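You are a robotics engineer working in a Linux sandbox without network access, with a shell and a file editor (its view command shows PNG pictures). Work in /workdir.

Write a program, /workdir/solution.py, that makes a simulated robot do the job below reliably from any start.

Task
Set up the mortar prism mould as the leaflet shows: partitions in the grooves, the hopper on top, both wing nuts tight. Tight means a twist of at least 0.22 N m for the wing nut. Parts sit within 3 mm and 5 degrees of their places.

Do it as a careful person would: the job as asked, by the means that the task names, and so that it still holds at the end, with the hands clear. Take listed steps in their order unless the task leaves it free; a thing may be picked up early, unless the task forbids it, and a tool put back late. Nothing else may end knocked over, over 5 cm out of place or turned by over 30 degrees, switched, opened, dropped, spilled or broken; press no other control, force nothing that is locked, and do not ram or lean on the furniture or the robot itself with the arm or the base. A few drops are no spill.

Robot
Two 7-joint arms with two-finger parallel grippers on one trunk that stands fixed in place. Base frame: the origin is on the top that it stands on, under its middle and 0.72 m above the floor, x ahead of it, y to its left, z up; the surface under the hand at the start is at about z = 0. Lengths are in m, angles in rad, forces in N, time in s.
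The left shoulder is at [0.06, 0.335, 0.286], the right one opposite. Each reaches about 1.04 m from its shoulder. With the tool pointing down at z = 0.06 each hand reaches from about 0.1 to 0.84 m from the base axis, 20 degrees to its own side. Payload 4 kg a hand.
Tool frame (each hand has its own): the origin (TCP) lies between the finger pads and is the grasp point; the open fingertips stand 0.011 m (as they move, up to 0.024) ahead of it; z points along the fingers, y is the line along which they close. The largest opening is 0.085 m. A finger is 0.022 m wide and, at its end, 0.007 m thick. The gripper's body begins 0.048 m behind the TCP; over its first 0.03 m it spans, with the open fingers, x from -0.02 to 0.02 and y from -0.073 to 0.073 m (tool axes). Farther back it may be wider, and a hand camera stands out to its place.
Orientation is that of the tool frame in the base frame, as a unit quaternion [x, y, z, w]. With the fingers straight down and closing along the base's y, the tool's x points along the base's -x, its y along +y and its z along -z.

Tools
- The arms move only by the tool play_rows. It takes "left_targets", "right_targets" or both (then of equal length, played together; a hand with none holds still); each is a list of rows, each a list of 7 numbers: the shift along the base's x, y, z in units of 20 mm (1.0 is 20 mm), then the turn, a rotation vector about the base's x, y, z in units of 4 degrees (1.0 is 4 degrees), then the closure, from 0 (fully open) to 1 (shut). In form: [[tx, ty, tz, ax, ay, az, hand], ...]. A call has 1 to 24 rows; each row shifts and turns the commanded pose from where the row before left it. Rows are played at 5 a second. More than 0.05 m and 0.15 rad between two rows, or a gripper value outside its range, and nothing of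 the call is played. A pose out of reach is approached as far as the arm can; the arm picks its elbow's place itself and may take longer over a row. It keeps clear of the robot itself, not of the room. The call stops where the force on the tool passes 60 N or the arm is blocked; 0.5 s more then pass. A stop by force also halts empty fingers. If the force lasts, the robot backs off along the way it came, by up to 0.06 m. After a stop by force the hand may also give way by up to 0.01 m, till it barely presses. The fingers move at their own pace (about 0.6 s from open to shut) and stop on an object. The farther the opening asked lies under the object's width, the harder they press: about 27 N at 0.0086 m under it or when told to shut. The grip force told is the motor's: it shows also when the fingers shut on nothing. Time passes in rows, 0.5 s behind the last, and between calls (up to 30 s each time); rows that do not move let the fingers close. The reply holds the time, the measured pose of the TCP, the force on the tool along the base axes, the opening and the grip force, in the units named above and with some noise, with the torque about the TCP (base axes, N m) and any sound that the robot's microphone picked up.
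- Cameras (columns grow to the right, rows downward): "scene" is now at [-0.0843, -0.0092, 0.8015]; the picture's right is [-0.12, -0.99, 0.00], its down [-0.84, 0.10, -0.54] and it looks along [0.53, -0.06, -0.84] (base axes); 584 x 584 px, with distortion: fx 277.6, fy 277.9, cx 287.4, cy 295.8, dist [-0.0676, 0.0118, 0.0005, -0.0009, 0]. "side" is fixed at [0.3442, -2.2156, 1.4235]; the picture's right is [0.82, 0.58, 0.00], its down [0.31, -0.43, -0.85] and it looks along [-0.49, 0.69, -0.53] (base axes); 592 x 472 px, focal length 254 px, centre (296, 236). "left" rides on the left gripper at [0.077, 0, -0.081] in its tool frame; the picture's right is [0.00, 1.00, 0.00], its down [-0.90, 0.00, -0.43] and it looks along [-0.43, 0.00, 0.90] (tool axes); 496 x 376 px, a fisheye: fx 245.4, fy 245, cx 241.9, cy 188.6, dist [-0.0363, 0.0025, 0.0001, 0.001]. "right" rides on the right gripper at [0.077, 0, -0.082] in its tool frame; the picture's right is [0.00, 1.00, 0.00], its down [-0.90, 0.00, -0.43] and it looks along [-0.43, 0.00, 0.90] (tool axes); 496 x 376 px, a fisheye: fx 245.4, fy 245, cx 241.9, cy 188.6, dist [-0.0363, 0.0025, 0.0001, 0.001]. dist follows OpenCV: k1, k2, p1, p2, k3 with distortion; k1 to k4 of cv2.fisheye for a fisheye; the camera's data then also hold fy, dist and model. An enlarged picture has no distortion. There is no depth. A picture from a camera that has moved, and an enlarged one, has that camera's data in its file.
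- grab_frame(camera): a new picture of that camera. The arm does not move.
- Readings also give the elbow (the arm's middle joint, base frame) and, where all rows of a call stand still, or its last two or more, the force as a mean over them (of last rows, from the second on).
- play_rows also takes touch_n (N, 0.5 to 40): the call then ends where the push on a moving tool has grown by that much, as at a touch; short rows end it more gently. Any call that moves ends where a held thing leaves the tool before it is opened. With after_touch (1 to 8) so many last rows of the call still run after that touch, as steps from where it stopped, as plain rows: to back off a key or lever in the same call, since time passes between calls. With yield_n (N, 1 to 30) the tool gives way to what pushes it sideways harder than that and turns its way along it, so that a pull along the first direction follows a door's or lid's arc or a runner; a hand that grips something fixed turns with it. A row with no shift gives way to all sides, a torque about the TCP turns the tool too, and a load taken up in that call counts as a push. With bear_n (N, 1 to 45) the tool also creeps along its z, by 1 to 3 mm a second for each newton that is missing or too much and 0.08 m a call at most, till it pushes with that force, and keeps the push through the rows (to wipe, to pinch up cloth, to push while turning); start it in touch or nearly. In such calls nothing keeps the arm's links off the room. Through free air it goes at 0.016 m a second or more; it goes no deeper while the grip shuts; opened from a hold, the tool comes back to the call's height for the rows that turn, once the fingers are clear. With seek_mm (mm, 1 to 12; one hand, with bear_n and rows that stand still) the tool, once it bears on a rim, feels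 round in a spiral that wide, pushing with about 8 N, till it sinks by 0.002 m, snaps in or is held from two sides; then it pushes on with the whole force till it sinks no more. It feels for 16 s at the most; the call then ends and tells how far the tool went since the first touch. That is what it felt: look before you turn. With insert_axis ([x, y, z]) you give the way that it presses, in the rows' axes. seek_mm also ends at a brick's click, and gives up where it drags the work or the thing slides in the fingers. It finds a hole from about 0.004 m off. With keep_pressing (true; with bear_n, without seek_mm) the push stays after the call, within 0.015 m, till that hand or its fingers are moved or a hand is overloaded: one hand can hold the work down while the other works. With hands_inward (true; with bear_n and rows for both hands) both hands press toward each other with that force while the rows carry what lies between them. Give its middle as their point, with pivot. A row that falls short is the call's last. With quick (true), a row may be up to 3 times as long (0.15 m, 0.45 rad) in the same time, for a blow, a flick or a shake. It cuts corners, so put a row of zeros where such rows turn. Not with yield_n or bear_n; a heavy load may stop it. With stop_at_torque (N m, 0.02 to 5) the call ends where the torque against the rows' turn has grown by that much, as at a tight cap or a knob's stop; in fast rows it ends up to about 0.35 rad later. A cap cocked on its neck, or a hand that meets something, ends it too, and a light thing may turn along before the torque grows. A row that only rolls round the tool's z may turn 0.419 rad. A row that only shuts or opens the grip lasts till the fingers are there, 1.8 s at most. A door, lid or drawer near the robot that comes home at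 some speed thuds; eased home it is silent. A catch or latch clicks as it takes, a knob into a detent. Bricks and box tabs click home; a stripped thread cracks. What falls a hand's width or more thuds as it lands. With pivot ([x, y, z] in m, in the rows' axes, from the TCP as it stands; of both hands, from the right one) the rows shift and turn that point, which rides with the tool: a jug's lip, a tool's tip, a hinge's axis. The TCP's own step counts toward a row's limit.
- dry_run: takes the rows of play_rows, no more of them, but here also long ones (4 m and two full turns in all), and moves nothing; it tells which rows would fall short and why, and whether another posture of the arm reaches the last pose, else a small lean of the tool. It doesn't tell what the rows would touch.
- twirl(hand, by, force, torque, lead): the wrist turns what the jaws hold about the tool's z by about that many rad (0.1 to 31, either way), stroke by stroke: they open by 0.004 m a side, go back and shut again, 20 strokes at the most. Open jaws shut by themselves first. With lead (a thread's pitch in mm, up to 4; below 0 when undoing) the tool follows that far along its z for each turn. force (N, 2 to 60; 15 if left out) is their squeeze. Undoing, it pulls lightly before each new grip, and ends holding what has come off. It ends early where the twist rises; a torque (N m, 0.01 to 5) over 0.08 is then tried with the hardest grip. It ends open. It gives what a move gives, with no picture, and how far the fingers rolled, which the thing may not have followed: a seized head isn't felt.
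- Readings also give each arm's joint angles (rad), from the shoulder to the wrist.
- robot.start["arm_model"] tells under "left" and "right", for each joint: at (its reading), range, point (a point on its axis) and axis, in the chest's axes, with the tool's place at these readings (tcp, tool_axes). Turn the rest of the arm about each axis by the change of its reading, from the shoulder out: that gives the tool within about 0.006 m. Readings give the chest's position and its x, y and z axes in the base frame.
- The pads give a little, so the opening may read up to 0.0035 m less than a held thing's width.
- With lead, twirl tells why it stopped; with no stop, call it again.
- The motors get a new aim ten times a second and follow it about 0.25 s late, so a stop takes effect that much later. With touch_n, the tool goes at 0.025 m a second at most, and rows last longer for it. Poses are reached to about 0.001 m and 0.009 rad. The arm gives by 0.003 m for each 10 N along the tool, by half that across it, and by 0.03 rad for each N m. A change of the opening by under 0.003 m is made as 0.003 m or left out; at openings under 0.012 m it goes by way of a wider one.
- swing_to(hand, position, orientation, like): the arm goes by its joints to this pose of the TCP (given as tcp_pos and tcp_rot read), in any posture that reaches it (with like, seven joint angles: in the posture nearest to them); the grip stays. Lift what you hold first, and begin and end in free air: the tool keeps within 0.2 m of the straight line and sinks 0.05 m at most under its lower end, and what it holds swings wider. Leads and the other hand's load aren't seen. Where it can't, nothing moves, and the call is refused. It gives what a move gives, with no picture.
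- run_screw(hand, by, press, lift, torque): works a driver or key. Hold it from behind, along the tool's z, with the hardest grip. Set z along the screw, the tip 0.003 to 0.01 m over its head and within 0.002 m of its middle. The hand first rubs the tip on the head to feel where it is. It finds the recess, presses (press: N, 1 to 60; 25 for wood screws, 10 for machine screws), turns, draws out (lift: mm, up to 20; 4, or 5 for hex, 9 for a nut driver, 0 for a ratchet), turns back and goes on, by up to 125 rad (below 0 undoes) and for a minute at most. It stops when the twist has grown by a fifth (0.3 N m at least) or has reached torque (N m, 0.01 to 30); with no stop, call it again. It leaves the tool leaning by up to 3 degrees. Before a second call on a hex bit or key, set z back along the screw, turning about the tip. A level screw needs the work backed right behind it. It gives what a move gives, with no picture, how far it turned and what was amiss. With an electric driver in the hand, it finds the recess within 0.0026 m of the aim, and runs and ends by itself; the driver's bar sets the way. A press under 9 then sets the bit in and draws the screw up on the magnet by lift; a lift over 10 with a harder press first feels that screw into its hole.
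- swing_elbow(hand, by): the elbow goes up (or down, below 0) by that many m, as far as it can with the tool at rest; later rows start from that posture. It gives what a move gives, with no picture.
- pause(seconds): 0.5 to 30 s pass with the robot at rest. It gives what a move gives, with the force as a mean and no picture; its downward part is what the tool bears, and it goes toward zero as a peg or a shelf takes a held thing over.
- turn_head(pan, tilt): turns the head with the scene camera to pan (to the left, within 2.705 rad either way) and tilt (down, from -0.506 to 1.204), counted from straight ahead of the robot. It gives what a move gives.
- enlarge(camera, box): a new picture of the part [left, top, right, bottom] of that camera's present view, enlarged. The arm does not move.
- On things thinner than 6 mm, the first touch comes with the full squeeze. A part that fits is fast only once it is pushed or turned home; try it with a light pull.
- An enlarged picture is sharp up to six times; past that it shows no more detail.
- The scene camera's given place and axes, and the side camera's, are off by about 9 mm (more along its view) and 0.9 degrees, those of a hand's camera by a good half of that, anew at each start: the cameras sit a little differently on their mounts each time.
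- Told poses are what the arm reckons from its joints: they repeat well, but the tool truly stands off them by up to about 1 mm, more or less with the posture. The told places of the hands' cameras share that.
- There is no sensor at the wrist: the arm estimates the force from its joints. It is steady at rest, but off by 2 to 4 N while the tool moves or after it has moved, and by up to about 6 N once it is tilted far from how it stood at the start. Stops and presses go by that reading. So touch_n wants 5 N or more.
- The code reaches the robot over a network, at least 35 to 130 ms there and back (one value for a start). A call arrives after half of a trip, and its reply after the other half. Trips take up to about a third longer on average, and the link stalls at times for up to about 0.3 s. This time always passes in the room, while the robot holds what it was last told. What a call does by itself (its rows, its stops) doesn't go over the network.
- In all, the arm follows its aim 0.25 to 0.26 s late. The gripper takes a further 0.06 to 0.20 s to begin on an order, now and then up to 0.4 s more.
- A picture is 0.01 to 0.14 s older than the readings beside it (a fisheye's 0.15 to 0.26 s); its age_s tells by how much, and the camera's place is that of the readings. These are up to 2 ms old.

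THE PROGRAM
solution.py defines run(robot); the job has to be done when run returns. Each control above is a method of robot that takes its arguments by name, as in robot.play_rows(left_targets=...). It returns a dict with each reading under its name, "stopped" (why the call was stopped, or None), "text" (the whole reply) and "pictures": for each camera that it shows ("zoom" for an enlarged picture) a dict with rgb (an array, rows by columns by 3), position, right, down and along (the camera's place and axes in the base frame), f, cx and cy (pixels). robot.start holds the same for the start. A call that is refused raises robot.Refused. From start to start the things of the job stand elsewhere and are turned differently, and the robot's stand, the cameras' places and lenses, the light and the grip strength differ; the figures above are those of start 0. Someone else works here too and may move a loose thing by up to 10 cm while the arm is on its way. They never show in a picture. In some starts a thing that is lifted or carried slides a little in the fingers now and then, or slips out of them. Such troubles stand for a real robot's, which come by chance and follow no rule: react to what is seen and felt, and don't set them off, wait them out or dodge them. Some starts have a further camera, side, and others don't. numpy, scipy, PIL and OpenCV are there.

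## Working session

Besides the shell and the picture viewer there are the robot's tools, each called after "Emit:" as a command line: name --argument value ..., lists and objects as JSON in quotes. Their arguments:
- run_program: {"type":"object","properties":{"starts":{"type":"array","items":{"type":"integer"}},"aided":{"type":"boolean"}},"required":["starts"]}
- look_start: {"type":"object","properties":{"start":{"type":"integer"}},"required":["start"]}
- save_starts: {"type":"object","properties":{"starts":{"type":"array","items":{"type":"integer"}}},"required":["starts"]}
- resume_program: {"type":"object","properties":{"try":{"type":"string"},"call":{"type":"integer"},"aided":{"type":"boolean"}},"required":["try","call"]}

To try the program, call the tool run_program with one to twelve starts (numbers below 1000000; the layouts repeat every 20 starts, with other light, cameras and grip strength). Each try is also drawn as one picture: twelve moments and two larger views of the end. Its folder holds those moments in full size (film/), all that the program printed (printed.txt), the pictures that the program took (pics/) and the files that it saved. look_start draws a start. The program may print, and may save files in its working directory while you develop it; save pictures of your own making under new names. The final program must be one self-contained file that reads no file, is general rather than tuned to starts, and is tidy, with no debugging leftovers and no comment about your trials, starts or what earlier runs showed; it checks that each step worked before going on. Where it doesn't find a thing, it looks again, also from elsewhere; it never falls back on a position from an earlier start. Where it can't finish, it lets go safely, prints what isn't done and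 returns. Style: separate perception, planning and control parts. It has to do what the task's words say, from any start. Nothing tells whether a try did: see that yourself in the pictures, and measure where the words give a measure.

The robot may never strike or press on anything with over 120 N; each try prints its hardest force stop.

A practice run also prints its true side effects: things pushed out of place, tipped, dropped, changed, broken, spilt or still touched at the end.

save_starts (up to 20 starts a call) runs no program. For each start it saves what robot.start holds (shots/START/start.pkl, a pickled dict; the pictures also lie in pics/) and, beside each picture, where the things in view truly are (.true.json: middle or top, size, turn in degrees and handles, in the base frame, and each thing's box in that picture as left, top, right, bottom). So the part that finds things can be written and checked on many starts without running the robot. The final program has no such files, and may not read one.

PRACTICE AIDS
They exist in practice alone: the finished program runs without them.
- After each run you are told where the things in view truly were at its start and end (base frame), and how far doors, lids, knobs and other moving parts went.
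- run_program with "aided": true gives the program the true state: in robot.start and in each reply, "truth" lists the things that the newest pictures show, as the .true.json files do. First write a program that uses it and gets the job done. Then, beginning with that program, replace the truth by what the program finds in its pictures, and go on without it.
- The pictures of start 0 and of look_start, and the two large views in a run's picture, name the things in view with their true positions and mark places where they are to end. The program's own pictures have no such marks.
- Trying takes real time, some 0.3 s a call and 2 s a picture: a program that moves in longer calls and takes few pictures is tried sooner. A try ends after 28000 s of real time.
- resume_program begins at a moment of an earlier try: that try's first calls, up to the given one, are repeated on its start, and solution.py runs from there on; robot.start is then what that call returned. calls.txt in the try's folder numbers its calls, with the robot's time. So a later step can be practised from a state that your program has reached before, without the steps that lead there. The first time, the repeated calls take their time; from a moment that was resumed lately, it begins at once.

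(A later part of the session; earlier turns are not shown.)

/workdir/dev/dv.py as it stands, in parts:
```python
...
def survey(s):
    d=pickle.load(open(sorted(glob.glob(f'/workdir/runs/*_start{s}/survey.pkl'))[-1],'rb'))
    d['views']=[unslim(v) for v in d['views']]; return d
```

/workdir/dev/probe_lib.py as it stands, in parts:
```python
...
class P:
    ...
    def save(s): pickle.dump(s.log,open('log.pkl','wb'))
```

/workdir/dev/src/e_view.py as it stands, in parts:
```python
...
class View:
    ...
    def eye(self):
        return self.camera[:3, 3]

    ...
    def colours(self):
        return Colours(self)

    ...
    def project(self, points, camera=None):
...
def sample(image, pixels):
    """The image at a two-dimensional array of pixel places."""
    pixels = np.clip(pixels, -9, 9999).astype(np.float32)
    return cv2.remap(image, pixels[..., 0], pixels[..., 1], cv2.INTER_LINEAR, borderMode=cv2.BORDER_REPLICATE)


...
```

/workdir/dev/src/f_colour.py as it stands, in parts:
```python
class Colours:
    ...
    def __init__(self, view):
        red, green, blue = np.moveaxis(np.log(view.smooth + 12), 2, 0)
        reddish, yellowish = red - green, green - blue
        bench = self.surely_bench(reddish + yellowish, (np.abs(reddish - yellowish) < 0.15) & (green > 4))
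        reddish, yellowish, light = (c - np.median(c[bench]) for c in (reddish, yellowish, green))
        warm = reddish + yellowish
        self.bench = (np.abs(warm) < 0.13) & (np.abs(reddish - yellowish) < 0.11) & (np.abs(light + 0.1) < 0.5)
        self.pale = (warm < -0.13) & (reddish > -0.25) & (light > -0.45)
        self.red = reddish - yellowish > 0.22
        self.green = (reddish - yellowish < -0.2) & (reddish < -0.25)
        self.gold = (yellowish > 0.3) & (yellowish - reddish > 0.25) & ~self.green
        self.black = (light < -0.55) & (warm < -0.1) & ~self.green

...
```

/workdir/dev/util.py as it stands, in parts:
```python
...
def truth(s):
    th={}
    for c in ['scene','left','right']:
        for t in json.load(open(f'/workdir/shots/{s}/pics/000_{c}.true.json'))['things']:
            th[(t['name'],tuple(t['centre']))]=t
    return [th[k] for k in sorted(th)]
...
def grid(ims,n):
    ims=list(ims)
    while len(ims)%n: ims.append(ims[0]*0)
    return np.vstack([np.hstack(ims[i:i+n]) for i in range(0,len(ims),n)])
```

View /workdir/pics/a.png

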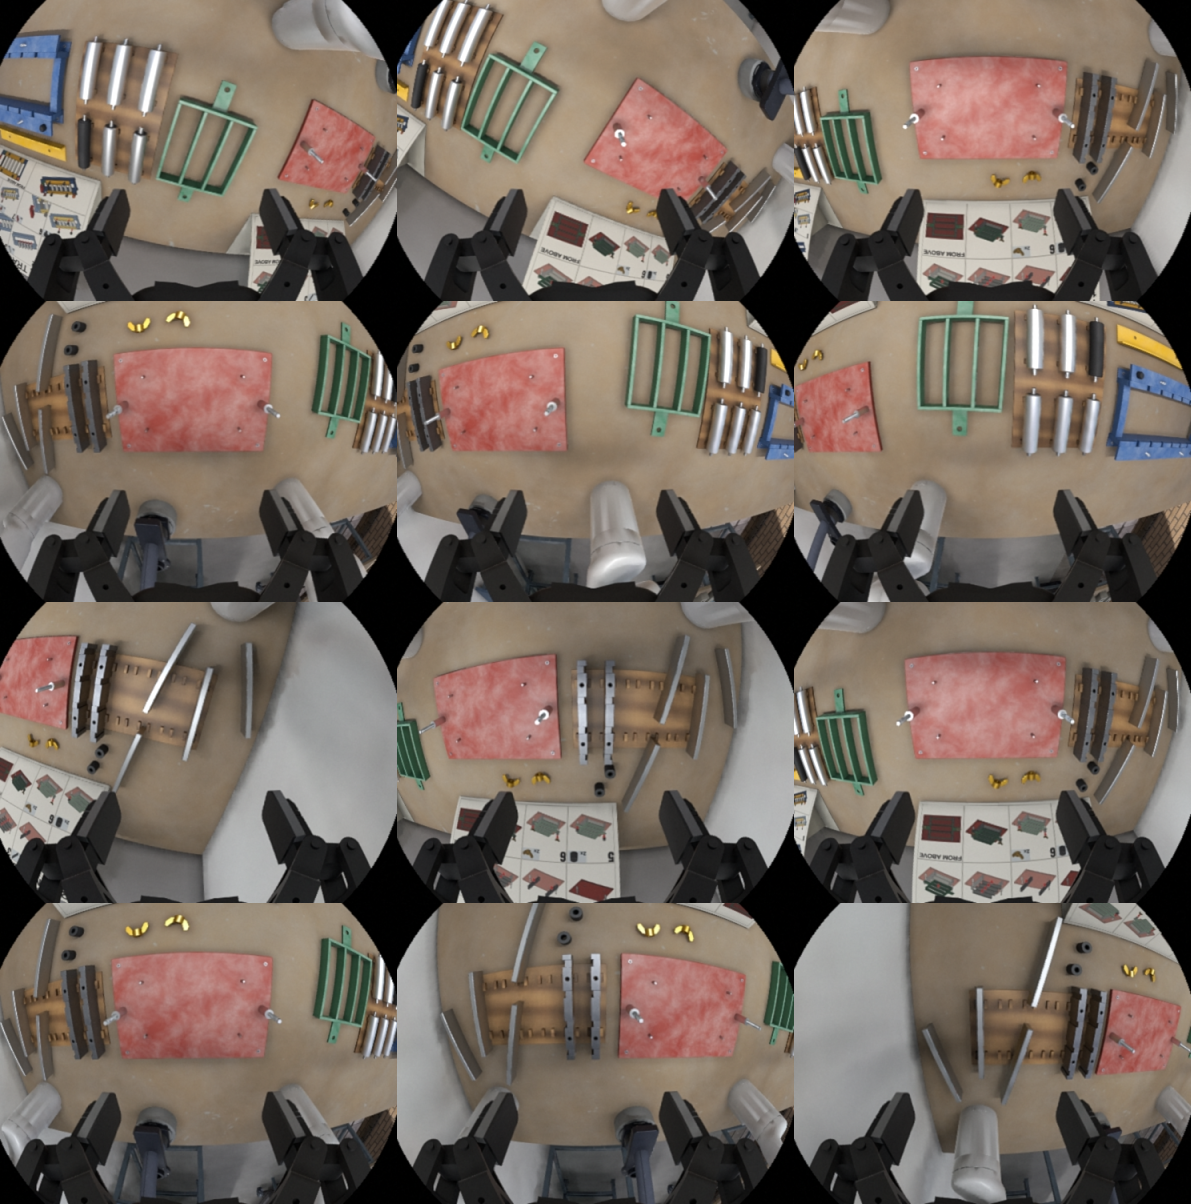

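Emit:
run_program --starts '[0,2,3,4,5,6,7,8]' --aided true

```text
start 0: the program ran to its end; ended at 68 s after 57 calls; force stops 0; side effects: none; picture: runs/029_start0/film.png
truly, at the start (base frame, m): partition plate middle [0.338, 0.318, 0.025], turned 0.0 degrees; partition plate middle [0.421, 0.373, 0.02], turned -10.0 degrees; partition plate middle [0.338, 0.23, 0.025], turned 0.0 degrees; partition plate middle [0.338, 0.186, 0.025], turned 0.0 degrees; grooved end plate middle [0.404, 0.274, 0.026], turned 91.0 degrees; grooved end plate middle [0.338, 0.098, 0.025], turned -90.0 degrees; filling hopper middle [0.473, -0.386, 0.014], turned -14.0 degrees; clamp sleeve middle [0.455, -0.232, 0.013], turned 68.0 degrees; clamp sleeve middle [0.456, -0.111, 0.013], turned 67.0 degrees; wing nut middle [0.477, -0.035, 0.009], turned 162.0 degrees; wing nut middle [0.502, -0.119, 0.009], turned 96.0 degrees; leaflet middle [0.64, -0.04, 0.133], turned -87.0 degrees
truly, at the end (base frame, m): partition plate middle [0.338, 0.318, 0.025], turned 0.0 degrees; partition plate middle [0.421, 0.373, 0.02], turned -10.0 degrees; partition plate middle [0.338, 0.23, 0.025], turned 0.0 degrees; partition plate middle [0.338, 0.186, 0.025], turned 0.0 degrees; grooved end plate middle [0.404, 0.274, 0.026], turned 91.0 degrees; grooved end plate middle [0.338, 0.098, 0.025], turned -90.0 degrees; filling hopper middle [0.473, -0.386, 0.014], turned -14.0 degrees; clamp sleeve middle [0.455, -0.232, 0.013], turned 68.0 degrees; clamp sleeve middle [0.456, -0.111, 0.013], turned 67.0 degrees; wing nut middle [0.477, -0.035, 0.009], turned 162.0 degrees; wing nut middle [0.502, -0.119, 0.009], turned 96.0 degrees; steel roller middle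 [0.295, -0.555, 0.021], turned -90.0 degrees; steel roller middle [0.295, -0.617, 0.021], turned -90.0 degrees; steel roller middle [0.451, -0.555, 0.021], turned -90.0 degrees; steel roller middle [0.451, -0.617, 0.021], turned -90.0 degrees; steel roller middle [0.295, -0.679, 0.021], turned -90.0 degrees

start 2: the program ran to its end; ended at 69 s after 57 calls; force stops 0; side effects: none; picture: runs/029_start2/film.png
truly, at the start (base frame, m): partition plate middle [0.39, 0.392, 0.02], turned 168.0 degrees; partition plate middle [0.518, 0.228, 0.02], turned -91.0 degrees; partition plate middle [0.338, 0.23, 0.025], turned 0.0 degrees; partition plate middle [0.338, 0.186, 0.025], turned 0.0 degrees; grooved end plate middle [0.338, 0.142, 0.025], turned -90.0 degrees; grooved end plate middle [0.338, 0.098, 0.025], turned -90.0 degrees; filling hopper middle [0.352, -0.32, 0.014], turned -3.0 degrees; clamp sleeve middle [0.446, -0.208, 0.013], turned 89.0 degrees; clamp sleeve middle [0.45, -0.09, 0.013], turned 137.0 degrees; wing nut middle [0.462, 0.064, 0.009], turned -98.0 degrees; wing nut middle [0.452, -0.025, 0.009], turned -73.0 degrees; leaflet middle [0.644, -0.101, 0.133], turned -89.0 degrees
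truly, at the end (base frame, m): partition plate middle [0.39, 0.392, 0.02], turned 168.0 degrees; partition plate middle [0.518, 0.228, 0.02], turned -91.0 degrees; partition plate middle [0.338, 0.23, 0.025], turned 0.0 degrees; partition plate middle [0.338, 0.186, 0.025], turned 0.0 degrees; grooved end plate middle [0.338, 0.142, 0.025], turned -90.0 degrees; grooved end plate middle [0.338, 0.098, 0.025], turned -90.0 degrees; filling hopper middle [0.352, -0.32, 0.014], turned -3.0 degrees; clamp sleeve middle [0.446, -0.208, 0.013], turned 89.0 degrees; clamp sleeve middle [0.45, -0.09, 0.013], turned 137.0 degrees; wing nut middle [0.462, 0.064, 0.009], turned -98.0 degrees; wing nut middle [0.452, -0.025, 0.009], turned -73.0 degrees; steel roller middle [0.295, -0.555, 0.021], turned -90.0 degrees; steel roller middle [0.451, -0.555, 0.021], turned -90.0 degrees; steel roller middle [0.295, -0.617, 0.021], turned -90.0 degrees; steel roller middle [0.451, -0.617, 0.021], turned -90.0 degrees; steel roller middle [0.295, -0.679, 0.021], turned -90.0 degrees

start 3: the program ran to its end; ended at 87 s after 60 calls; force stops 0; side effects: none; picture: runs/029_start3/film.png
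truly, at the start (base frame, m): partition plate middle [0.267, 0.381, 0.02], turned -149.0 degrees; partition plate middle [0.288, 0.274, 0.025], turned 0.0 degrees; partition plate middle [0.442, 0.3, 0.02], turned 101.0 degrees; partition plate middle [0.288, 0.186, 0.025], turned 0.0 degrees; grooved end plate middle [0.242, 0.065, 0.02], turned -93.0 degrees; grooved end plate middle [0.288, 0.098, 0.025], turned -90.0 degrees; filling hopper middle [0.427, -0.37, 0.014], turned 179.0 degrees; clamp sleeve middle [0.461, -0.089, 0.013], turned -61.0 degrees; clamp sleeve middle [0.443, 0.146, 0.013], turned -80.0 degrees; wing nut middle [0.429, 0.016, 0.009], turned -10.0 degrees; wing nut middle [0.398, -0.177, 0.009], turned 79.0 degrees; leaflet middle [0.597, -0.042, 0.133], turned -90.0 degrees
truly, at the end (base frame, m): partition plate middle [0.267, 0.381, 0.02], turned -149.0 degrees; partition plate middle [0.288, 0.274, 0.025], turned 0.0 degrees; partition plate middle [0.442, 0.3, 0.02], turned 101.0 degrees; partition plate middle [0.288, 0.186, 0.025], turned 0.0 degrees; grooved end plate middle [0.242, 0.065, 0.02], turned -93.0 degrees; grooved end plate middle [0.288, 0.098, 0.025], turned -90.0 degrees; filling hopper middle [0.427, -0.37, 0.014], turned 179.0 degrees; clamp sleeve middle [0.461, -0.089, 0.013], turned -61.0 degrees; clamp sleeve middle [0.443, 0.146, 0.013], turned -80.0 degrees; wing nut middle [0.429, 0.016, 0.009], turned -10.0 degrees; wing nut middle [0.398, -0.177, 0.009], turned 79.0 degrees; steel roller middle [0.245, -0.555, 0.021], turned -90.0 degrees; steel roller middle [0.245, -0.617, 0.021], turned -90.0 degrees; steel roller middle [0.401, -0.555, 0.021], turned -90.0 degrees; steel roller middle [0.401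, -0.617, 0.021], turned -90.0 degrees; steel roller middle [0.245, -0.679, 0.021], turned -90.0 degrees

start 4: the program ran to its end; ended at 68 s after 57 calls; force stops 0; side effects: none; picture: runs/029_start4/film.png
truly, at the start (base frame, m): partition plate middle [0.354, 0.401, 0.02], turned -30.0 degrees; partition plate middle [0.337, 0.308, 0.025], turned 11.0 degrees; partition plate middle [0.49, 0.143, 0.02], turned -68.0 degrees; partition plate middle [0.338, 0.186, 0.025], turned 0.0 degrees; grooved end plate middle [0.338, 0.142, 0.025], turned -90.0 degrees; grooved end plate middle [0.338, 0.098, 0.025], turned -90.0 degrees; filling hopper middle [0.319, -0.387, 0.014], turned 16.0 degrees; clamp sleeve middle [0.505, -0.231, 0.013], turned -78.0 degrees; clamp sleeve middle [0.452, -0.077, 0.013], turned 144.0 degrees; wing nut middle [0.459, 0.002, 0.009], turned -42.0 degrees; wing nut middle [0.447, -0.146, 0.009], turned 93.0 degrees; leaflet middle [0.647, -0.042, 0.133], turned -90.0 degrees
truly, at the end (base frame, m): partition plate middle [0.354, 0.401, 0.02], turned -30.0 degrees; partition plate middle [0.337, 0.308, 0.025], turned 11.0 degrees; partition plate middle [0.49, 0.143, 0.02], turned -68.0 degrees; partition plate middle [0.338, 0.186, 0.025], turned 0.0 degrees; grooved end plate middle [0.338, 0.142, 0.025], turned -90.0 degrees; grooved end plate middle [0.338, 0.098, 0.025], turned -90.0 degrees; filling hopper middle [0.319, -0.387, 0.014], turned 16.0 degrees; clamp sleeve middle [0.505, -0.231, 0.013], turned -78.0 degrees; clamp sleeve middle [0.452, -0.077, 0.013], turned 144.0 degrees; wing nut middle [0.459, 0.002, 0.009], turned -42.0 degrees; wing nut middle [0.447, -0.146, 0.009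], turned 93.0 degrees; steel roller middle [0.295, -0.555, 0.021], turned -90.0 degrees; steel roller middle [0.451, -0.555, 0.021], turned -90.0 degrees; steel roller middle [0.295, -0.617, 0.021], turned -90.0 degrees; steel roller middle [0.451, -0.617, 0.021], turned -90.0 degrees; steel roller middle [0.295, -0.679, 0.021], turned -90.0 degrees

start 5: the program ran to its end; ended at 63 s after 57 calls; force stops 0; side effects: none; picture: runs/029_start5/film.png
truly, at the start (base frame, m): partition plate middle [0.426, 0.354, 0.02], turned 108.0 degrees; partition plate middle [0.253, 0.275, 0.025], turned -2.0 degrees; partition plate middle [0.271, 0.213, 0.025], turned 174.0 degrees; partition plate middle [0.455, 0.2, 0.023], turned -5.0 degrees; grooved end plate middle [0.463, -0.072, 0.02], turned -176.0 degrees; grooved end plate middle [0.338, 0.098, 0.025], turned -90.0 degrees; filling hopper middle [0.398, -0.375, 0.014], turned -8.0 degrees; clamp sleeve middle [0.505, -0.021, 0.013], turned 177.0 degrees; clamp sleeve middle [0.445, -0.232, 0.013], turned -174.0 degrees; wing nut middle [0.514, 0.043, 0.009], turned 112.0 degrees; wing nut middle [0.497, -0.233, 0.009], turned -112.0 degrees; leaflet middle [0.647, -0.042, 0.133], turned -90.0 degrees; steel roller middle [0.451, -0.555, 0.021], turned -90.0 degrees; steel roller middle [0.295, -0.555, 0.021], turned -90.0 degrees; steel roller middle [0.451, -0.617, 0.021], turned -90.0 degrees
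truly, at the end (base frame, m): partition plate middle [0.426, 0.354, 0.02], turned 108.0 degrees; partition plate middle [0.253, 0.275, 0.025], turned -2.0 degrees; partition plate middle [0.271, 0.213, 0.025], turned 174.0 degrees; partition plate middle [0.455, 0.2, 0.023], turned -5.0 degrees; grooved end plate middle [0.463, -0.072, 0.02], turned -176.0 degrees; grooved end plate middle [0.338, 0.098, 0.025], turned -90.0 degrees; filling hopper middle [0.398, -0.375, 0.014], turned -8.0 degrees; clamp sleeve middle [0.505, -0.021, 0.013], turned 177.0 degrees; clamp sleeve middle [0.445, -0.232, 0.013], turned -174.0 degrees; wing nut middle [0.514, 0.043, 0.009], turned 112.0 degrees; wing nut middle [0.497, -0.233, 0.009], turned -112.0 degrees; steel roller middle [0.295, -0.555, 0.021], turned -90.0 degrees; steel roller middle [0.295, -0.617, 0.021], turned -90.0 degrees; steel roller middle [0.451, -0.555, 0.021], turned -90.0 degrees; steel roller middle [0.451, -0.617, 0.021], turned -90.0 degrees; steel roller middle [0.295, -0.679, 0.021], turned -90.0 degrees

start 6: the program ran to its end; ended at 67 s after 57 calls; force stops 0; side effects: none; picture: runs/029_start6/film.png
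truly, at the start (base frame, m): partition plate middle [0.288, 0.368, 0.025], turned 0.0 degrees; partition plate middle [0.264, 0.444, 0.02], turned 158.0 degrees; partition plate middle [0.457, 0.356, 0.02], turned -111.0 degrees; partition plate middle [0.29, 0.214, 0.025], turned 3.0 degrees; grooved end plate middle [0.33, 0.115, 0.02], turned 90.0 degrees; grooved end plate middle [0.346, 0.147, 0.025], turned 89.0 degrees; filling hopper middle [0.264, -0.324, 0.014], turned 0.0 degrees; clamp sleeve middle [0.417, 0.001, 0.013], turned 7.0 degrees; clamp sleeve middle [0.438, -0.167, 0.013], turned 134.0 degrees; wing nut middle [0.45, 0.067, 0.009], turned -60.0 degrees; wing nut middle [0.328, -0.206, 0.009], turned 168.0 degrees; leaflet middle [0.601, 0.019, 0.133], turned -89.0 degrees
truly, at the end (base frame, m): partition plate middle [0.288, 0.368, 0.025], turned 0.0 degrees; partition plate middle [0.264, 0.444, 0.02], turned 158.0 degrees; partition plate middle [0.457, 0.356, 0.02], turned -111.0 degrees; partition plate middle [0.29, 0.214, 0.025], turned 3.0 degrees; grooved end plate middle [0.33, 0.115, 0.02], turned 90.0 degrees; grooved end plate middle [0.346, 0.147, 0.025], turned 89.0 degrees; filling hopper middle [0.264, -0.324, 0.014], turned 0.0 degrees; clamp sleeve middle [0.417, 0.001, 0.013], turned 7.0 degrees; clamp sleeve middle [0.438, -0.167, 0.013], turned 134.0 degrees; wing nut middle [0.45, 0.067, 0.009], turned -60.0 degrees; wing nut middle [0.328, -0.206, 0.009], turned 168.0 degrees; steel roller middle [0.245, -0.505, 0.021], turned -90.0 degrees; steel roller middle [0.401, -0.505, 0.021], turned -90.0 degrees; steel roller middle [0.245, -0.567, 0.021], turned -90.0 degrees; steel roller middle [0.401, -0.567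, 0.021], turned -90.0 degrees; steel roller middle [0.245, -0.629, 0.021], turned -90.0 degrees

start 7: the program ran to its end; ended at 68 s after 57 calls; force stops 0; side effects: none; picture: runs/029_start7/film.png
truly, at the start (base frame, m): partition plate middle [0.461, 0.363, 0.02], turned -26.0 degrees; partition plate middle [0.508, 0.176, 0.02], turned -102.0 degrees; partition plate middle [0.34, 0.252, 0.025], turned -4.0 degrees; partition plate middle [0.29, 0.167, 0.025], turned -177.0 degrees; grooved end plate middle [0.338, 0.142, 0.025], turned -90.0 degrees; grooved end plate middle [0.338, 0.098, 0.025], turned -90.0 degrees; filling hopper middle [0.372, -0.408, 0.014], turned -10.0 degrees; clamp sleeve middle [0.444, 0.005, 0.013], turned -44.0 degrees; clamp sleeve middle [0.446, -0.079, 0.013], turned 174.0 degrees; wing nut middle [0.519, -0.047, 0.009], turned -90.0 degrees; wing nut middle [0.502, -0.15, 0.009], turned -14.0 degrees; leaflet middle [0.649, -0.055, 0.133], turned -89.0 degrees
truly, at the end (base frame, m): partition plate middle [0.461, 0.363, 0.02], turned -26.0 degrees; partition plate middle [0.508, 0.176, 0.02], turned -102.0 degrees; partition plate middle [0.34, 0.252, 0.025], turned -4.0 degrees; partition plate middle [0.29, 0.167, 0.025], turned -177.0 degrees; grooved end plate middle [0.338, 0.142, 0.025], turned -90.0 degrees; grooved end plate middle [0.338, 0.098, 0.025], turned -90.0 degrees; filling hopper middle [0.372, -0.408, 0.014], turned -10.0 degrees; clamp sleeve middle [0.444, 0.005, 0.013], turned -44.0 degrees; clamp sleeve middle [0.446, -0.079, 0.013], turned 174.0 degrees; wing nut middle [0.519, -0.047, 0.009], turned -90.0 degrees; wing nut middle [0.502, -0.15, 0.009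], turned -14.0 degrees; steel roller middle [0.295, -0.555, 0.021], turned -90.0 degrees; steel roller middle [0.451, -0.555, 0.021], turned -90.0 degrees; steel roller middle [0.295, -0.617, 0.021], turned -90.0 degrees; steel roller middle [0.451, -0.617, 0.021], turned -90.0 degrees; steel roller middle [0.295, -0.679, 0.021], turned -90.0 degrees

start 8: the program ran to its end; ended at 73 s after 57 calls; force stops 0; side effects: none; picture: runs/029_start8/film.png
truly, at the start (base frame, m): partition plate middle [0.381, 0.374, 0.02], turned 152.0 degrees; partition plate middle [0.337, 0.293, 0.025], turned 1.0 degrees; partition plate middle [0.338, 0.23, 0.025], turned 0.0 degrees; partition plate middle [0.338, 0.186, 0.025], turned 0.0 degrees; grooved end plate middle [0.338, 0.142, 0.025], turned -90.0 degrees; grooved end plate middle [0.338, 0.098, 0.025], turned -90.0 degrees; filling hopper middle [0.38, -0.373, 0.014], turned 5.0 degrees; clamp sleeve middle [0.448, -0.081, 0.013], turned -98.0 degrees; clamp sleeve middle [0.49, 0.18, 0.013], turned -31.0 degrees; wing nut middle [0.503, 0.003, 0.009], turned 148.0 degrees; wing nut middle [0.46, -0.234, 0.009], turned -20.0 degrees; leaflet middle [0.647, -0.042, 0.133], turned -90.0 degrees; steel roller middle [0.451, -0.555, 0.021], turned -90.0 degrees
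truly, at the end (base frame, m): partition plate middle [0.381, 0.374, 0.02], turned 152.0 degrees; partition plate middle [0.337, 0.293, 0.025], turned 1.0 degrees; partition plate middle [0.338, 0.23, 0.025], turned 0.0 degrees; partition plate middle [0.338, 0.186, 0.025], turned 0.0 degrees; grooved end plate middle [0.338, 0.142, 0.025], turned -90.0 degrees; grooved end plate middle [0.338, 0.098, 0.025], turned -90.0 degrees; filling hopper middle [0.38, -0.373, 0.014], turned 5.0 degrees; clamp sleeve middle [0.448, -0.081, 0.013], turned -98.0 degrees; clamp sleeve middle [0.49, 0.18, 0.013], turned -31.0 degrees; wing nut middle [0.503, 0.003, 0.009], turned 148.0 degrees; wing nut middle [0.46, -0.234, 0.009], turned -20.0 degrees; steel roller middle [0.295, -0.555, 0.021], turned -90.0 degrees; steel roller middle [0.295, -0.617, 0.021], turned -90.0 degrees; steel roller middle [0.451, -0.555, 0.021], turned -90.0 degrees; steel roller middle [0.451, -0.617, 0.021], turned -90.0 degrees; steel roller middle [0.295, -0.679, 0.021], turned -90.0 degrees
```

Emit:
run_program --starts '[10,11,12,13,15,17,18,19]' --aided true

```text
start 10: the program ran to its end; ended at 63 s after 57 calls; force stops 0; side effects: none; picture: runs/030_start10/film.png
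truly, at the start (base frame, m): partition plate middle [0.338, 0.318, 0.025], turned 0.0 degrees; partition plate middle [0.245, 0.41, 0.02], turned -3.0 degrees; partition plate middle [0.338, 0.23, 0.025], turned 0.0 degrees; partition plate middle [0.484, 0.261, 0.02], turned 91.0 degrees; grooved end plate middle [0.338, 0.142, 0.025], turned -90.0 degrees; grooved end plate middle [0.338, 0.098, 0.025], turned -90.0 degrees; filling hopper middle [0.284, -0.379, 0.014], turned 1.0 degrees; clamp sleeve middle [0.497, 0.111, 0.013], turned 21.0 degrees; clamp sleeve middle [0.467, 0.026, 0.013], turned -151.0 degrees; wing nut middle [0.499, -0.115, 0.009], turned 153.0 degrees; wing nut middle [0.415, -0.268, 0.009], turned 14.0 degrees; leaflet middle [0.65, -0.016, 0.133], turned -90.0 degrees; steel roller middle [0.451, -0.555, 0.021], turned -90.0 degrees; steel roller middle [0.295, -0.555, 0.021], turned -90.0 degrees
truly, at the end (base frame, m): partition plate middle [0.338, 0.318, 0.025], turned 0.0 degrees; partition plate middle [0.245, 0.41, 0.02], turned -3.0 degrees; partition plate middle [0.338, 0.23, 0.025], turned 0.0 degrees; partition plate middle [0.484, 0.261, 0.02], turned 91.0 degrees; grooved end plate middle [0.338, 0.142, 0.025], turned -90.0 degrees; grooved end plate middle [0.338, 0.098, 0.025], turned -90.0 degrees; filling hopper middle [0.284, -0.379, 0.014], turned 1.0 degrees; clamp sleeve middle [0.497, 0.111, 0.013], turned 21.0 degrees; clamp sleeve middle [0.467, 0.026, 0.013], turned -151.0 degrees; wing nut middle [0.499, -0.115, 0.009], turned 153.0 degrees; wing nut middle [0.415, -0.268, 0.009], turned 14.0 degrees; steel roller middle [0.295, -0.555, 0.021], turned -90.0 degrees; steel roller middle [0.295, -0.617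, 0.021], turned -90.0 degrees; steel roller middle [0.451, -0.555, 0.021], turned -90.0 degrees; steel roller middle [0.451, -0.617, 0.021], turned -90.0 degrees; steel roller middle [0.295, -0.679, 0.021], turned -90.0 degrees

start 11: the program ran to its end; ended at 78 s after 58 calls; force stops 0; side effects: none; picture: runs/030_start11/film.png
truly, at the start (base frame, m): partition plate middle [0.301, 0.565, 0.02], turned -180.0 degrees; partition plate middle [0.351, 0.623, 0.02], turned 12.0 degrees; partition plate middle [0.483, 0.447, 0.02], turned -120.0 degrees; partition plate middle [0.338, 0.386, 0.025], turned 0.0 degrees; grooved end plate middle [0.242, 0.43, 0.026], turned -90.0 degrees; grooved end plate middle [0.338, 0.298, 0.025], turned -90.0 degrees; filling hopper middle [0.258, -0.172, 0.014], turned -14.0 degrees; clamp sleeve middle [0.477, 0.19, 0.013], turned 85.0 degrees; clamp sleeve middle [0.188, 0.203, 0.013], turned 81.0 degrees; wing nut middle [0.473, 0.074, 0.009], turned -176.0 degrees; wing nut middle [0.462, 0.139, 0.009], turned -33.0 degrees; leaflet middle [0.643, 0.093, 0.133], turned -89.0 degrees
truly, at the end (base frame, m): partition plate middle [0.301, 0.565, 0.02], turned -180.0 degrees; partition plate middle [0.351, 0.623, 0.02], turned 12.0 degrees; partition plate middle [0.483, 0.447, 0.02], turned -120.0 degrees; partition plate middle [0.338, 0.386, 0.025], turned 0.0 degrees; grooved end plate middle [0.242, 0.43, 0.026], turned -90.0 degrees; grooved end plate middle [0.338, 0.298, 0.025], turned -90.0 degrees; filling hopper middle [0.258, -0.172, 0.014], turned -14.0 degrees; clamp sleeve middle [0.477, 0.19, 0.013], turned 85.0 degrees; clamp sleeve middle [0.188, 0.203, 0.013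], turned 81.0 degrees; wing nut middle [0.473, 0.074, 0.009], turned -176.0 degrees; wing nut middle [0.462, 0.139, 0.009], turned -33.0 degrees; steel roller middle [0.295, -0.355, 0.021], turned -90.0 degrees; steel roller middle [0.451, -0.355, 0.021], turned -90.0 degrees; steel roller middle [0.295, -0.417, 0.021], turned -90.0 degrees; steel roller middle [0.451, -0.417, 0.021], turned -90.0 degrees; steel roller middle [0.295, -0.479, 0.021], turned -90.0 degrees

start 12: the program ran to its end; ended at 93 s after 60 calls; force stops 0; side effects: none; picture: runs/030_start12/film.png
truly, at the start (base frame, m): partition plate middle [0.338, 0.418, 0.025], turned 0.0 degrees; partition plate middle [0.332, 0.495, 0.02], turned -163.0 degrees; partition plate middle [0.446, 0.358, 0.02], turned -87.0 degrees; partition plate middle [0.338, 0.286, 0.025], turned 0.0 degrees; grooved end plate middle [0.338, 0.242, 0.025], turned -90.0 degrees; grooved end plate middle [0.338, 0.198, 0.025], turned -90.0 degrees; filling hopper middle [0.308, -0.31, 0.014], turned 2.0 degrees; clamp sleeve middle [0.488, 0.353, 0.013], turned 130.0 degrees; clamp sleeve middle [0.47, -0.034, 0.013], turned 93.0 degrees; wing nut middle [0.491, -0.247, 0.009], turned 81.0 degrees; wing nut middle [0.5, 0.132, 0.009], turned 141.0 degrees; leaflet middle [0.647, 0.058, 0.133], turned -90.0 degrees
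truly, at the end (base frame, m): partition plate middle [0.338, 0.418, 0.025], turned 0.0 degrees; partition plate middle [0.332, 0.495, 0.02], turned -163.0 degrees; partition plate middle [0.446, 0.358, 0.02], turned -87.0 degrees; partition plate middle [0.338, 0.286, 0.025], turned 0.0 degrees; grooved end plate middle [0.338, 0.242, 0.025], turned -90.0 degrees; grooved end plate middle [0.338, 0.198, 0.025], turned -90.0 degrees; filling hopper middle [0.308, -0.31, 0.014], turned 2.0 degrees; clamp sleeve middle [0.488, 0.353, 0.013], turned 130.0 degrees; clamp sleeve middle [0.47, -0.034, 0.013], turned 93.0 degrees; wing nut middle [0.491, -0.247, 0.009], turned 81.0 degrees; wing nut middle [0.5, 0.132, 0.009], turned 141.0 degrees; steel roller middle [0.295, -0.455, 0.021], turned -90.0 degrees; steel roller middle [0.451, -0.455, 0.021], turned -90.0 degrees; steel roller middle [0.295, -0.517, 0.021], turned -90.0 degrees; steel roller middle [0.451, -0.517, 0.021], turned -90.0 degrees; steel roller middle [0.295, -0.579, 0.021], turned -90.0 degrees

start 13: the program ran to its end; ended at 68 s after 57 calls; force stops 0; side effects: none; picture: runs/030_start13/film.png
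truly, at the start (base frame, m): partition plate middle [0.338, 0.318, 0.025], turned 0.0 degrees; partition plate middle [0.418, 0.357, 0.02], turned 171.0 degrees; partition plate middle [0.338, 0.23, 0.025], turned 0.0 degrees; partition plate middle [0.338, 0.186, 0.025], turned 0.0 degrees; grooved end plate middle [0.481, 0.206, 0.02], turned -166.0 degrees; grooved end plate middle [0.338, 0.098, 0.025], turned -90.0 degrees; filling hopper middle [0.426, -0.358, 0.014], turned -3.0 degrees; clamp sleeve middle [0.487, -0.169, 0.013], turned 112.0 degrees; clamp sleeve middle [0.458, -0.243, 0.013], turned 45.0 degrees; wing nut middle [0.459, -0.049, 0.009], turned -174.0 degrees; wing nut middle [0.457, -0.103, 0.009], turned -84.0 degrees; leaflet middle [0.642, -0.01, 0.133], turned -88.0 degrees; steel roller middle [0.451, -0.555, 0.021], turned -90.0 degrees
truly, at the end (base frame, m): partition plate middle [0.338, 0.318, 0.025], turned 0.0 degrees; partition plate middle [0.418, 0.357, 0.02], turned 171.0 degrees; partition plate middle [0.338, 0.23, 0.025], turned 0.0 degrees; partition plate middle [0.338, 0.186, 0.025], turned 0.0 degrees; grooved end plate middle [0.481, 0.206, 0.02], turned -166.0 degrees; grooved end plate middle [0.338, 0.098, 0.025], turned -90.0 degrees; filling hopper middle [0.426, -0.358, 0.014], turned -3.0 degrees; clamp sleeve middle [0.487, -0.169, 0.013], turned 112.0 degrees; clamp sleeve middle [0.458, -0.243, 0.013], turned 45.0 degrees; wing nut middle [0.459, -0.049, 0.009], turned -174.0 degrees; wing nut middle [0.457, -0.103, 0.009], turned -84.0 degrees; steel roller middle [0.295, -0.555, 0.021], turned -90.0 degrees; steel roller middle [0.451, -0.555, 0.021], turned -90.0 degrees; steel roller middle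 [0.295, -0.617, 0.021], turned -90.0 degrees; steel roller middle [0.451, -0.617, 0.021], turned -90.0 degrees; steel roller middle [0.295, -0.679, 0.021], turned -90.0 degrees

start 15: the program ran to its end; ended at 67 s after 57 calls; force stops 0; side effects: none; picture: runs/030_start15/film.png
truly, at the start (base frame, m): partition plate middle [0.468, 0.382, 0.02], turned -19.0 degrees; partition plate middle [0.338, 0.274, 0.025], turned 0.0 degrees; partition plate middle [0.29, 0.318, 0.025], turned -175.0 degrees; partition plate middle [0.266, 0.062, 0.02], turned 4.0 degrees; grooved end plate middle [0.472, 0.14, 0.02], turned 174.0 degrees; grooved end plate middle [0.338, 0.098, 0.025], turned -90.0 degrees; filling hopper middle [0.305, -0.388, 0.014], turned 13.0 degrees; clamp sleeve middle [0.477, -0.001, 0.013], turned -91.0 degrees; clamp sleeve middle [0.476, -0.137, 0.013], turned 14.0 degrees; wing nut middle [0.52, 0.198, 0.009], turned -76.0 degrees; wing nut middle [0.455, -0.195, 0.009], turned -120.0 degrees; leaflet middle [0.651, -0.026, 0.133], turned -90.0 degrees
truly, at the end (base frame, m): partition plate middle [0.468, 0.382, 0.02], turned -19.0 degrees; partition plate middle [0.338, 0.274, 0.025], turned 0.0 degrees; partition plate middle [0.29, 0.318, 0.025], turned -175.0 degrees; partition plate middle [0.266, 0.062, 0.02], turned 4.0 degrees; grooved end plate middle [0.472, 0.14, 0.02], turned 174.0 degrees; grooved end plate middle [0.338, 0.098, 0.025], turned -90.0 degrees; filling hopper middle [0.305, -0.388, 0.014], turned 13.0 degrees; clamp sleeve middle [0.477, -0.001, 0.013], turned -91.0 degrees; clamp sleeve middle [0.476, -0.137, 0.013], turned 14.0 degrees; wing nut middle [0.52, 0.198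, 0.009], turned -76.0 degrees; wing nut middle [0.455, -0.195, 0.009], turned -120.0 degrees; steel roller middle [0.295, -0.555, 0.021], turned -90.0 degrees; steel roller middle [0.295, -0.617, 0.021], turned -90.0 degrees; steel roller middle [0.451, -0.555, 0.021], turned -90.0 degrees; steel roller middle [0.451, -0.617, 0.021], turned -90.0 degrees; steel roller middle [0.295, -0.679, 0.021], turned -90.0 degrees

start 17: the program ran to its end; ended at 118 s after 60 calls; force stops 0; side effects: none; picture: runs/030_start17/film.png
truly, at the start (base frame, m): partition plate middle [0.51, 0.283, 0.02], turned 101.0 degrees; partition plate middle [0.338, 0.324, 0.025], turned 0.0 degrees; partition plate middle [0.418, 0.428, 0.02], turned -30.0 degrees; partition plate middle [0.3, 0.261, 0.025], turned -179.0 degrees; grooved end plate middle [0.338, 0.192, 0.025], turned -90.0 degrees; grooved end plate middle [0.338, 0.148, 0.025], turned -90.0 degrees; filling hopper middle [0.35, -0.35, 0.014], turned -171.0 degrees; clamp sleeve middle [0.508, 0.167, 0.013], turned -65.0 degrees; clamp sleeve middle [0.489, -0.011, 0.013], turned -70.0 degrees; wing nut middle [0.455, 0.071, 0.009], turned 21.0 degrees; wing nut middle [0.459, -0.101, 0.009], turned -28.0 degrees; leaflet middle [0.647, 0.047, 0.133], turned -91.0 degrees
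truly, at the end (base frame, m): partition plate middle [0.51, 0.283, 0.02], turned 101.0 degrees; partition plate middle [0.338, 0.324, 0.025], turned 0.0 degrees; partition plate middle [0.418, 0.428, 0.02], turned -30.0 degrees; partition plate middle [0.3, 0.261, 0.025], turned -179.0 degrees; grooved end plate middle [0.338, 0.192, 0.025], turned -90.0 degrees; grooved end plate middle [0.338, 0.148, 0.025], turned -90.0 degrees; filling hopper middle [0.35, -0.35, 0.014], turned -171.0 degrees; clamp sleeve middle [0.508, 0.167, 0.013], turned -65.0 degrees; clamp sleeve middle [0.489, -0.011, 0.013], turned -70.0 degrees; wing nut middle [0.455, 0.071, 0.009], turned 21.0 degrees; wing nut middle [0.459, -0.101, 0.009], turned -28.0 degrees; steel roller middle [0.295, -0.505, 0.021], turned -90.0 degrees; steel roller middle [0.295, -0.567, 0.021], turned -90.0 degrees; steel roller middle [0.451, -0.505, 0.021], turned -90.0 degrees; steel roller middle [0.451, -0.567, 0.021], turned -90.0 degrees; steel roller middle [0.295, -0.629, 0.021], turned -90.0 degrees

start 18: the program ran to its end; ended at 81 s after 58 calls; force stops 0; side effects: none; picture: runs/030_start18/film.png
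truly, at the start (base frame, m): partition plate middle [0.337, 0.567, 0.005], turned 1.0 degrees; partition plate middle [0.333, 0.496, 0.025], turned -2.0 degrees; partition plate middle [0.341, 0.407, 0.025], turned -1.0 degrees; partition plate middle [0.152, 0.495, 0.02], turned 165.0 degrees; grooved end plate middle [0.338, 0.342, 0.025], turned -90.0 degrees; grooved end plate middle [0.338, 0.298, 0.025], turned -90.0 degrees; filling hopper middle [0.274, -0.172, 0.014], turned 5.0 degrees; clamp sleeve middle [0.435, -0.05, 0.013], turned -130.0 degrees; clamp sleeve middle [0.492, 0.179, 0.013], turned -175.0 degrees; wing nut middle [0.479, 0.267, 0.009], turned 145.0 degrees; wing nut middle [0.501, 0.051, 0.009], turned -32.0 degrees; leaflet middle [0.647, 0.158, 0.133], turned -90.0 degrees
truly, at the end (base frame, m): partition plate middle [0.337, 0.567, 0.005], turned 1.0 degrees; partition plate middle [0.333, 0.496, 0.025], turned -2.0 degrees; partition plate middle [0.341, 0.407, 0.025], turned -1.0 degrees; partition plate middle [0.152, 0.495, 0.02], turned 165.0 degrees; grooved end plate middle [0.338, 0.342, 0.025], turned -90.0 degrees; grooved end plate middle [0.338, 0.298, 0.025], turned -90.0 degrees; filling hopper middle [0.274, -0.172, 0.014], turned 5.0 degrees; clamp sleeve middle [0.435, -0.05, 0.013], turned -130.0 degrees; clamp sleeve middle [0.492, 0.179, 0.013], turned -175.0 degrees; wing nut middle [0.479, 0.267, 0.009], turned 145.0 degrees; wing nut middle [0.501, 0.051, 0.009], turned -32.0 degrees; steel roller middle [0.295, -0.355, 0.021], turned -90.0 degrees; steel roller middle [0.451, -0.355, 0.021], turned -90.0 degrees; steel roller middle [0.295, -0.417, 0.021], turned -90.0 degrees; steel roller middle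 [0.451, -0.417, 0.021], turned -90.0 degrees; steel roller middle [0.295, -0.479, 0.021], turned -90.0 degrees

start 19: the program ran to its end; ended at 81 s after 58 calls; force stops 0; side effects: none; picture: runs/030_start19/film.png
truly, at the start (base frame, m): partition plate middle [0.164, 0.559, 0.02], turned -165.0 degrees; partition plate middle [0.338, 0.474, 0.025], turned 0.0 degrees; partition plate middle [0.338, 0.43, 0.025], turned 0.0 degrees; partition plate middle [0.338, 0.386, 0.025], turned 0.0 degrees; grooved end plate middle [0.463, 0.46, 0.02], turned 0.0 degrees; grooved end plate middle [0.338, 0.298, 0.025], turned -90.0 degrees; filling hopper middle [0.377, -0.183, 0.014], turned 12.0 degrees; clamp sleeve middle [0.475, 0.204, 0.013], turned 167.0 degrees; clamp sleeve middle [0.478, 0.309, 0.013], turned 133.0 degrees; wing nut middle [0.498, -0.037, 0.009], turned -135.0 degrees; wing nut middle [0.496, 0.048, 0.013], turned -27.0 degrees; leaflet middle [0.651, 0.118, 0.133], turned -89.0 degrees
truly, at the end (base frame, m): partition plate middle [0.164, 0.559, 0.02], turned -165.0 degrees; partition plate middle [0.338, 0.474, 0.025], turned 0.0 degrees; partition plate middle [0.338, 0.43, 0.025], turned 0.0 degrees; partition plate middle [0.338, 0.386, 0.025], turned 0.0 degrees; grooved end plate middle [0.463, 0.46, 0.02], turned 0.0 degrees; grooved end plate middle [0.338, 0.298, 0.025], turned -90.0 degrees; filling hopper middle [0.377, -0.183, 0.014], turned 12.0 degrees; clamp sleeve middle [0.475, 0.204, 0.013], turned 167.0 degrees; clamp sleeve middle [0.478, 0.309, 0.013], turned 133.0 degrees; wing nut middle [0.498, -0.037, 0.009], turned -135.0 degrees; wing nut middle [0.496, 0.048, 0.013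], turned -27.0 degrees; steel roller middle [0.295, -0.355, 0.021], turned -90.0 degrees; steel roller middle [0.451, -0.355, 0.021], turned -90.0 degrees; steel roller middle [0.295, -0.417, 0.021], turned -90.0 degrees; steel roller middle [0.451, -0.417, 0.021], turned -90.0 degrees; steel roller middle [0.295, -0.479, 0.021], turned -90.0 degrees
```

```bash
cd /workdir/dev; for s in $(seq 0 19); do d=$(ls -d ../runs/0{28,29,30}_start$s 2>/dev/null); echo "$s $(grep -c . $d/log.txt) $(grep -h 'cal\|Error\|Setback\|!' $d/log.txt | awk '{$1="";$2="";print}' | sed -E 's/([0-9]\.[0-9]{2})[0-9]+/\1/g; s/ +/ /g' | tr '\n' ' ' | cut -c1-200) $(grep -c SWING $d/log.txt)"; done; python3 - <<'E'
from dv import *
d=survey(1); print(d['truth'][:2], len(d['truth'])); print(truth(1)[3])
E
```

```text
0 22  cal [333.32 -92.47 -0. -0. 0. 0.19] 0.86 [ 3.17 1.85 -2.72 0.21 -0.11 -0.15]  cal [332.28 -91.27 0. -0. -0. -0.64] 0.92 [-4.07 3.39 5.92 -0.24 0.39 0.16]  0
1 22  cal [282.11 -91.36 0. 0. 0. -0.04] 0.90 [-1.3 -2.79 -0.29 -0.52 0.14 0.15]  cal [283.98 -91.58 0. -0. 0. 0.41] 0.91 [1.41 1.04 9.53 0.33 0.1 0.1 ]  0
2 22  cal [333.29 -92.44 -0. -0. -0. 0.04] 0.87 [ 3.38 -4.28 -4.28 -0.55 0.09 -0.09]  cal [331.77 -92.39 -0. -0. -0. 0.12] 0.82 [-3.63 -1.84 -3.95 0.31 -0.32 -0.03]  0
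3 22  cal [282.89 -92.7 -0. -0. 0. 0.2 ] 0.89 [ 1.36 1.46 -4.47 0.14 -0.09 -0.05]  cal [282.68 -90.99 -0. -0. 0. 0.1 ] 0.94 [ 1.11 -6.92 -9.24 -0.58 0.39 0.31]  0
4 22  cal [333.36 -90.95 0. 0. -0. 0.09] 0.85 [-0.57 -2.95 2.03 -0.01 -0.26 -0.12]  cal [332.34 -92.04 -0. 0. -0. -0.04] 0.87 [ 3.48 9.14 -0.11 0.12 -0. -0.07]  0
5 22  cal [333.27 -92.1 -0. -0. -0. 0.27] 0.91 [ 0.52 0. -0.37 -0.09 0.02 -0.22]  cal [332.76 -93.62 0. -0. 0. -0.43] 0.90 [ 4.74 2.3 3.1 -0.19 0.01 -0.13]  0
6 22  cal [282.72 -41.79 -0. -0. -0. 0.17] 0.87 [ 5.62 4.27 -3.71 -0.24 0.39 -0.01]  cal [283.21 -43.91 0. -0. 0. 0.37] 0.94 [ 0.68 -3.64 6.8 0.66 0.01 -0.13]  0
7 22  cal [332.9 -92.62 -0. 0. -0. -0.02] 0.90 [ -1.56 -1.82 -10.61 -0.33 -0.13 0.1 ]  cal [333.85 -91.16 -0. -0. -0. -0.16] 0.94 [ 2.57 1.56 -8.48 -0.29 0.15 -0.03]  0
8 22  cal [333.08 -91.49 -0. 0. -0. 0.46] 0.90 [-1.4 3.34 -1.51 -0.36 -0.19 -0.36]  cal [331.81 -93.08 0. -0. -0. -0.15] 0.85 [-1.87 0.56 1.53 0.03 -0.26 0.18]  0
9 22  cal [332.2 108.07 0. -0. 0. 0.07] 0.88 [ 0.93 -0.56 1.94 0.2 0.21 0.39]  cal [333.5 108.72 -0. 0. 0. 0.09] 0.90 [ 2.82 -1.68 -5.78 0.12 -0.44 -0.27]  0
10 22  cal [332.64 -91.52 -0. 0. 0. 0.06] 0.92 [ 3.61 0.97 -2.18 0.03 0.22 -0.03]  cal [333.98 -92.51 0. 0. -0. 0.23] 0.90 [ 0.18 1.59 9.9 0.43 -0.53 -0.37]  0
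11 22  cal [332.56 108.61 -0. -0. 0. -0.22] 0.89 [ 0.87 -1.2 -7.23 0.32 0.17 -0.12]  cal [333.53 106.67 -0. -0. -0. -0.03] 0.91 [ 3.38 2.07 -10.73 0.19 0.3 0.12]  0
12 22  cal [332.06 7.45 -0. -0. 0. 0.07] 0.89 [-1.75 4.58 -8.1 -0.23 0.97 0.54]  cal [333.11 7.19 0. -0. -0. 0.1 ] 0.88 [ 1.68 -0.84 9.3 -0.06 0.07 -0. ]  0
13 22  cal [332.42 -92.22 0. -0. -0. -0.45] 0.93 [ 0.92 -1.72 2.6 0.32 0.47 0.1 ]  cal [334.07 -93.13 0. -0. 0. -0.23] 0.92 [ 1.8 -2.25 7.47 0.25 -0.15 -0.12]  0
14 22  cal [332.65 7.34 -0. -0. 0. -0.07] 0.90 [-2.24 8.89 2.65 -0.34 -0.15 -0.01]  cal [333.6 8.24 0. -0. 0. 0.52] 0.92 [-4.55 -2.91 3.67 0.29 -0.22 0.27]  0
15 22  cal [332.83 -92.9 -0. -0. -0. 0.34] 0.91 [ 5.92 1.89 -3.82 -0.09 0.02 -0.16]  cal [333.51 -91.89 -0. 0. 0. -0.32] 0.95 [-2. 3.56 0.12 0.56 0.31 0.19]  0
16 22  cal [333.44 -91.72 0. 0. -0. -0.13] 0.90 [-5.39 -3.7 -0.41 0.05 -0.28 0.02]  cal [333.75 -93.03 0. -0. -0. -0.22] 0.90 [ 5.46 1.66 8.09 0.25 -0.11 -0.21]  0
17 22  cal [332.92 -41.56 0. 0. 0. 0.06] 0.90 [-3.2 -1.83 2.47 -0.46 -0.02 0.04]  cal [333.23 -42.91 -0. -0. 0. -0.45] 0.91 [-0.07 -1.03 -3.87 0.32 0.2 0.04]  1
18 22  cal [332.84 107.93 -0. -0. -0. -0.11] 0.86 [ 2.27 -1.88 -1.42 -0.43 -0.16 -0.03]  cal [333.43 106.87 -0.01 -0. 0. -0.58] 0.89 [ -0.84 1.15 -12.39 0.42 -0.22 -0.02]  0
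19 22  cal [332.66 107.04 -0. -0. 0. 0.56] 0.86 [-0.83 -0.68 -0.8 0.44 -0.4 -0.57]  cal [334.13 109.21 -0. 0. 0. 0.04] 0.94 [ 1.19 -1.21 -10.82 0.06 -0.06 -0.14]  0
[{'name': 'partition plate', 'centre': [0.288, 0.318, 0.025], 'size': [0.166, 0.01, 0.04], 'yaw': 0.0, 'tilt': 0, 'foot_top_z': [0.005, 0.045]}, {'name': 'partition plate', 'centre': [0.221, 0.254, 0.025], 'size': [0.166, 0.01, 0.04], 'yaw': -14.0, 'tilt': 0, 'foot_top_z': [0.005, 0.045]}] 12
{'name': 'grooved end plate', 'centre': [0.288, 0.098, 0.025], 'size': [0.014, 0.18, 0.04], 'yaw': -90.0, 'tilt': 0, 'foot_top_z': [0.005, 0.045], 'box': [331, 38, 380, 141]}
```

```bash
cd /workdir/dev; sed -i 's/        self.red = reddish/        self.steel = (warm < -0.13) \& (reddish > -0.3)\n        self.red = reddish/' src/f_colour.py; cat > t3.py <<'E'
from dv import *
import sys
def smap(views,z,y0):
    xs,ys=np.arange(0.03,0.7,.002),np.arange(y0-.2,y0+.6,.002)
    cells=np.stack(np.broadcast_arrays(xs[:,None],ys[None],z),2); tot=np.zeros(cells.shape[:2]); w=tot+1e-3
    for v in views:
        L=np.dstack([v.colours.steel&v.clear,v.clear]).astype(np.float32)
        r=np.linalg.norm(cells-v.eye,axis=2); k=((v.eye[2]-z)/r)**4
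        s=sample(L,v.project(cells)); tot=tot+k*s[...,0]; w=w+k*s[...,1]
    return (tot/w)[::-1,::-1]
ims=[]
for s in map(int,sys.argv[1:]):
    d=survey(s)
    for z in (.0425,.01):
        ims.append((np.dstack([smap(d['views'][2:],z,d['base'][1,3])]*3)*255).astype(np.uint8)); cv2.putText(ims[-1],str(s),(150,20),0,0.7,(0,255,255),2)
save('a.png',grid(ims,4))
E
python3 t3.py 0 3 6 9 18 19
```

```text
(no output)
```

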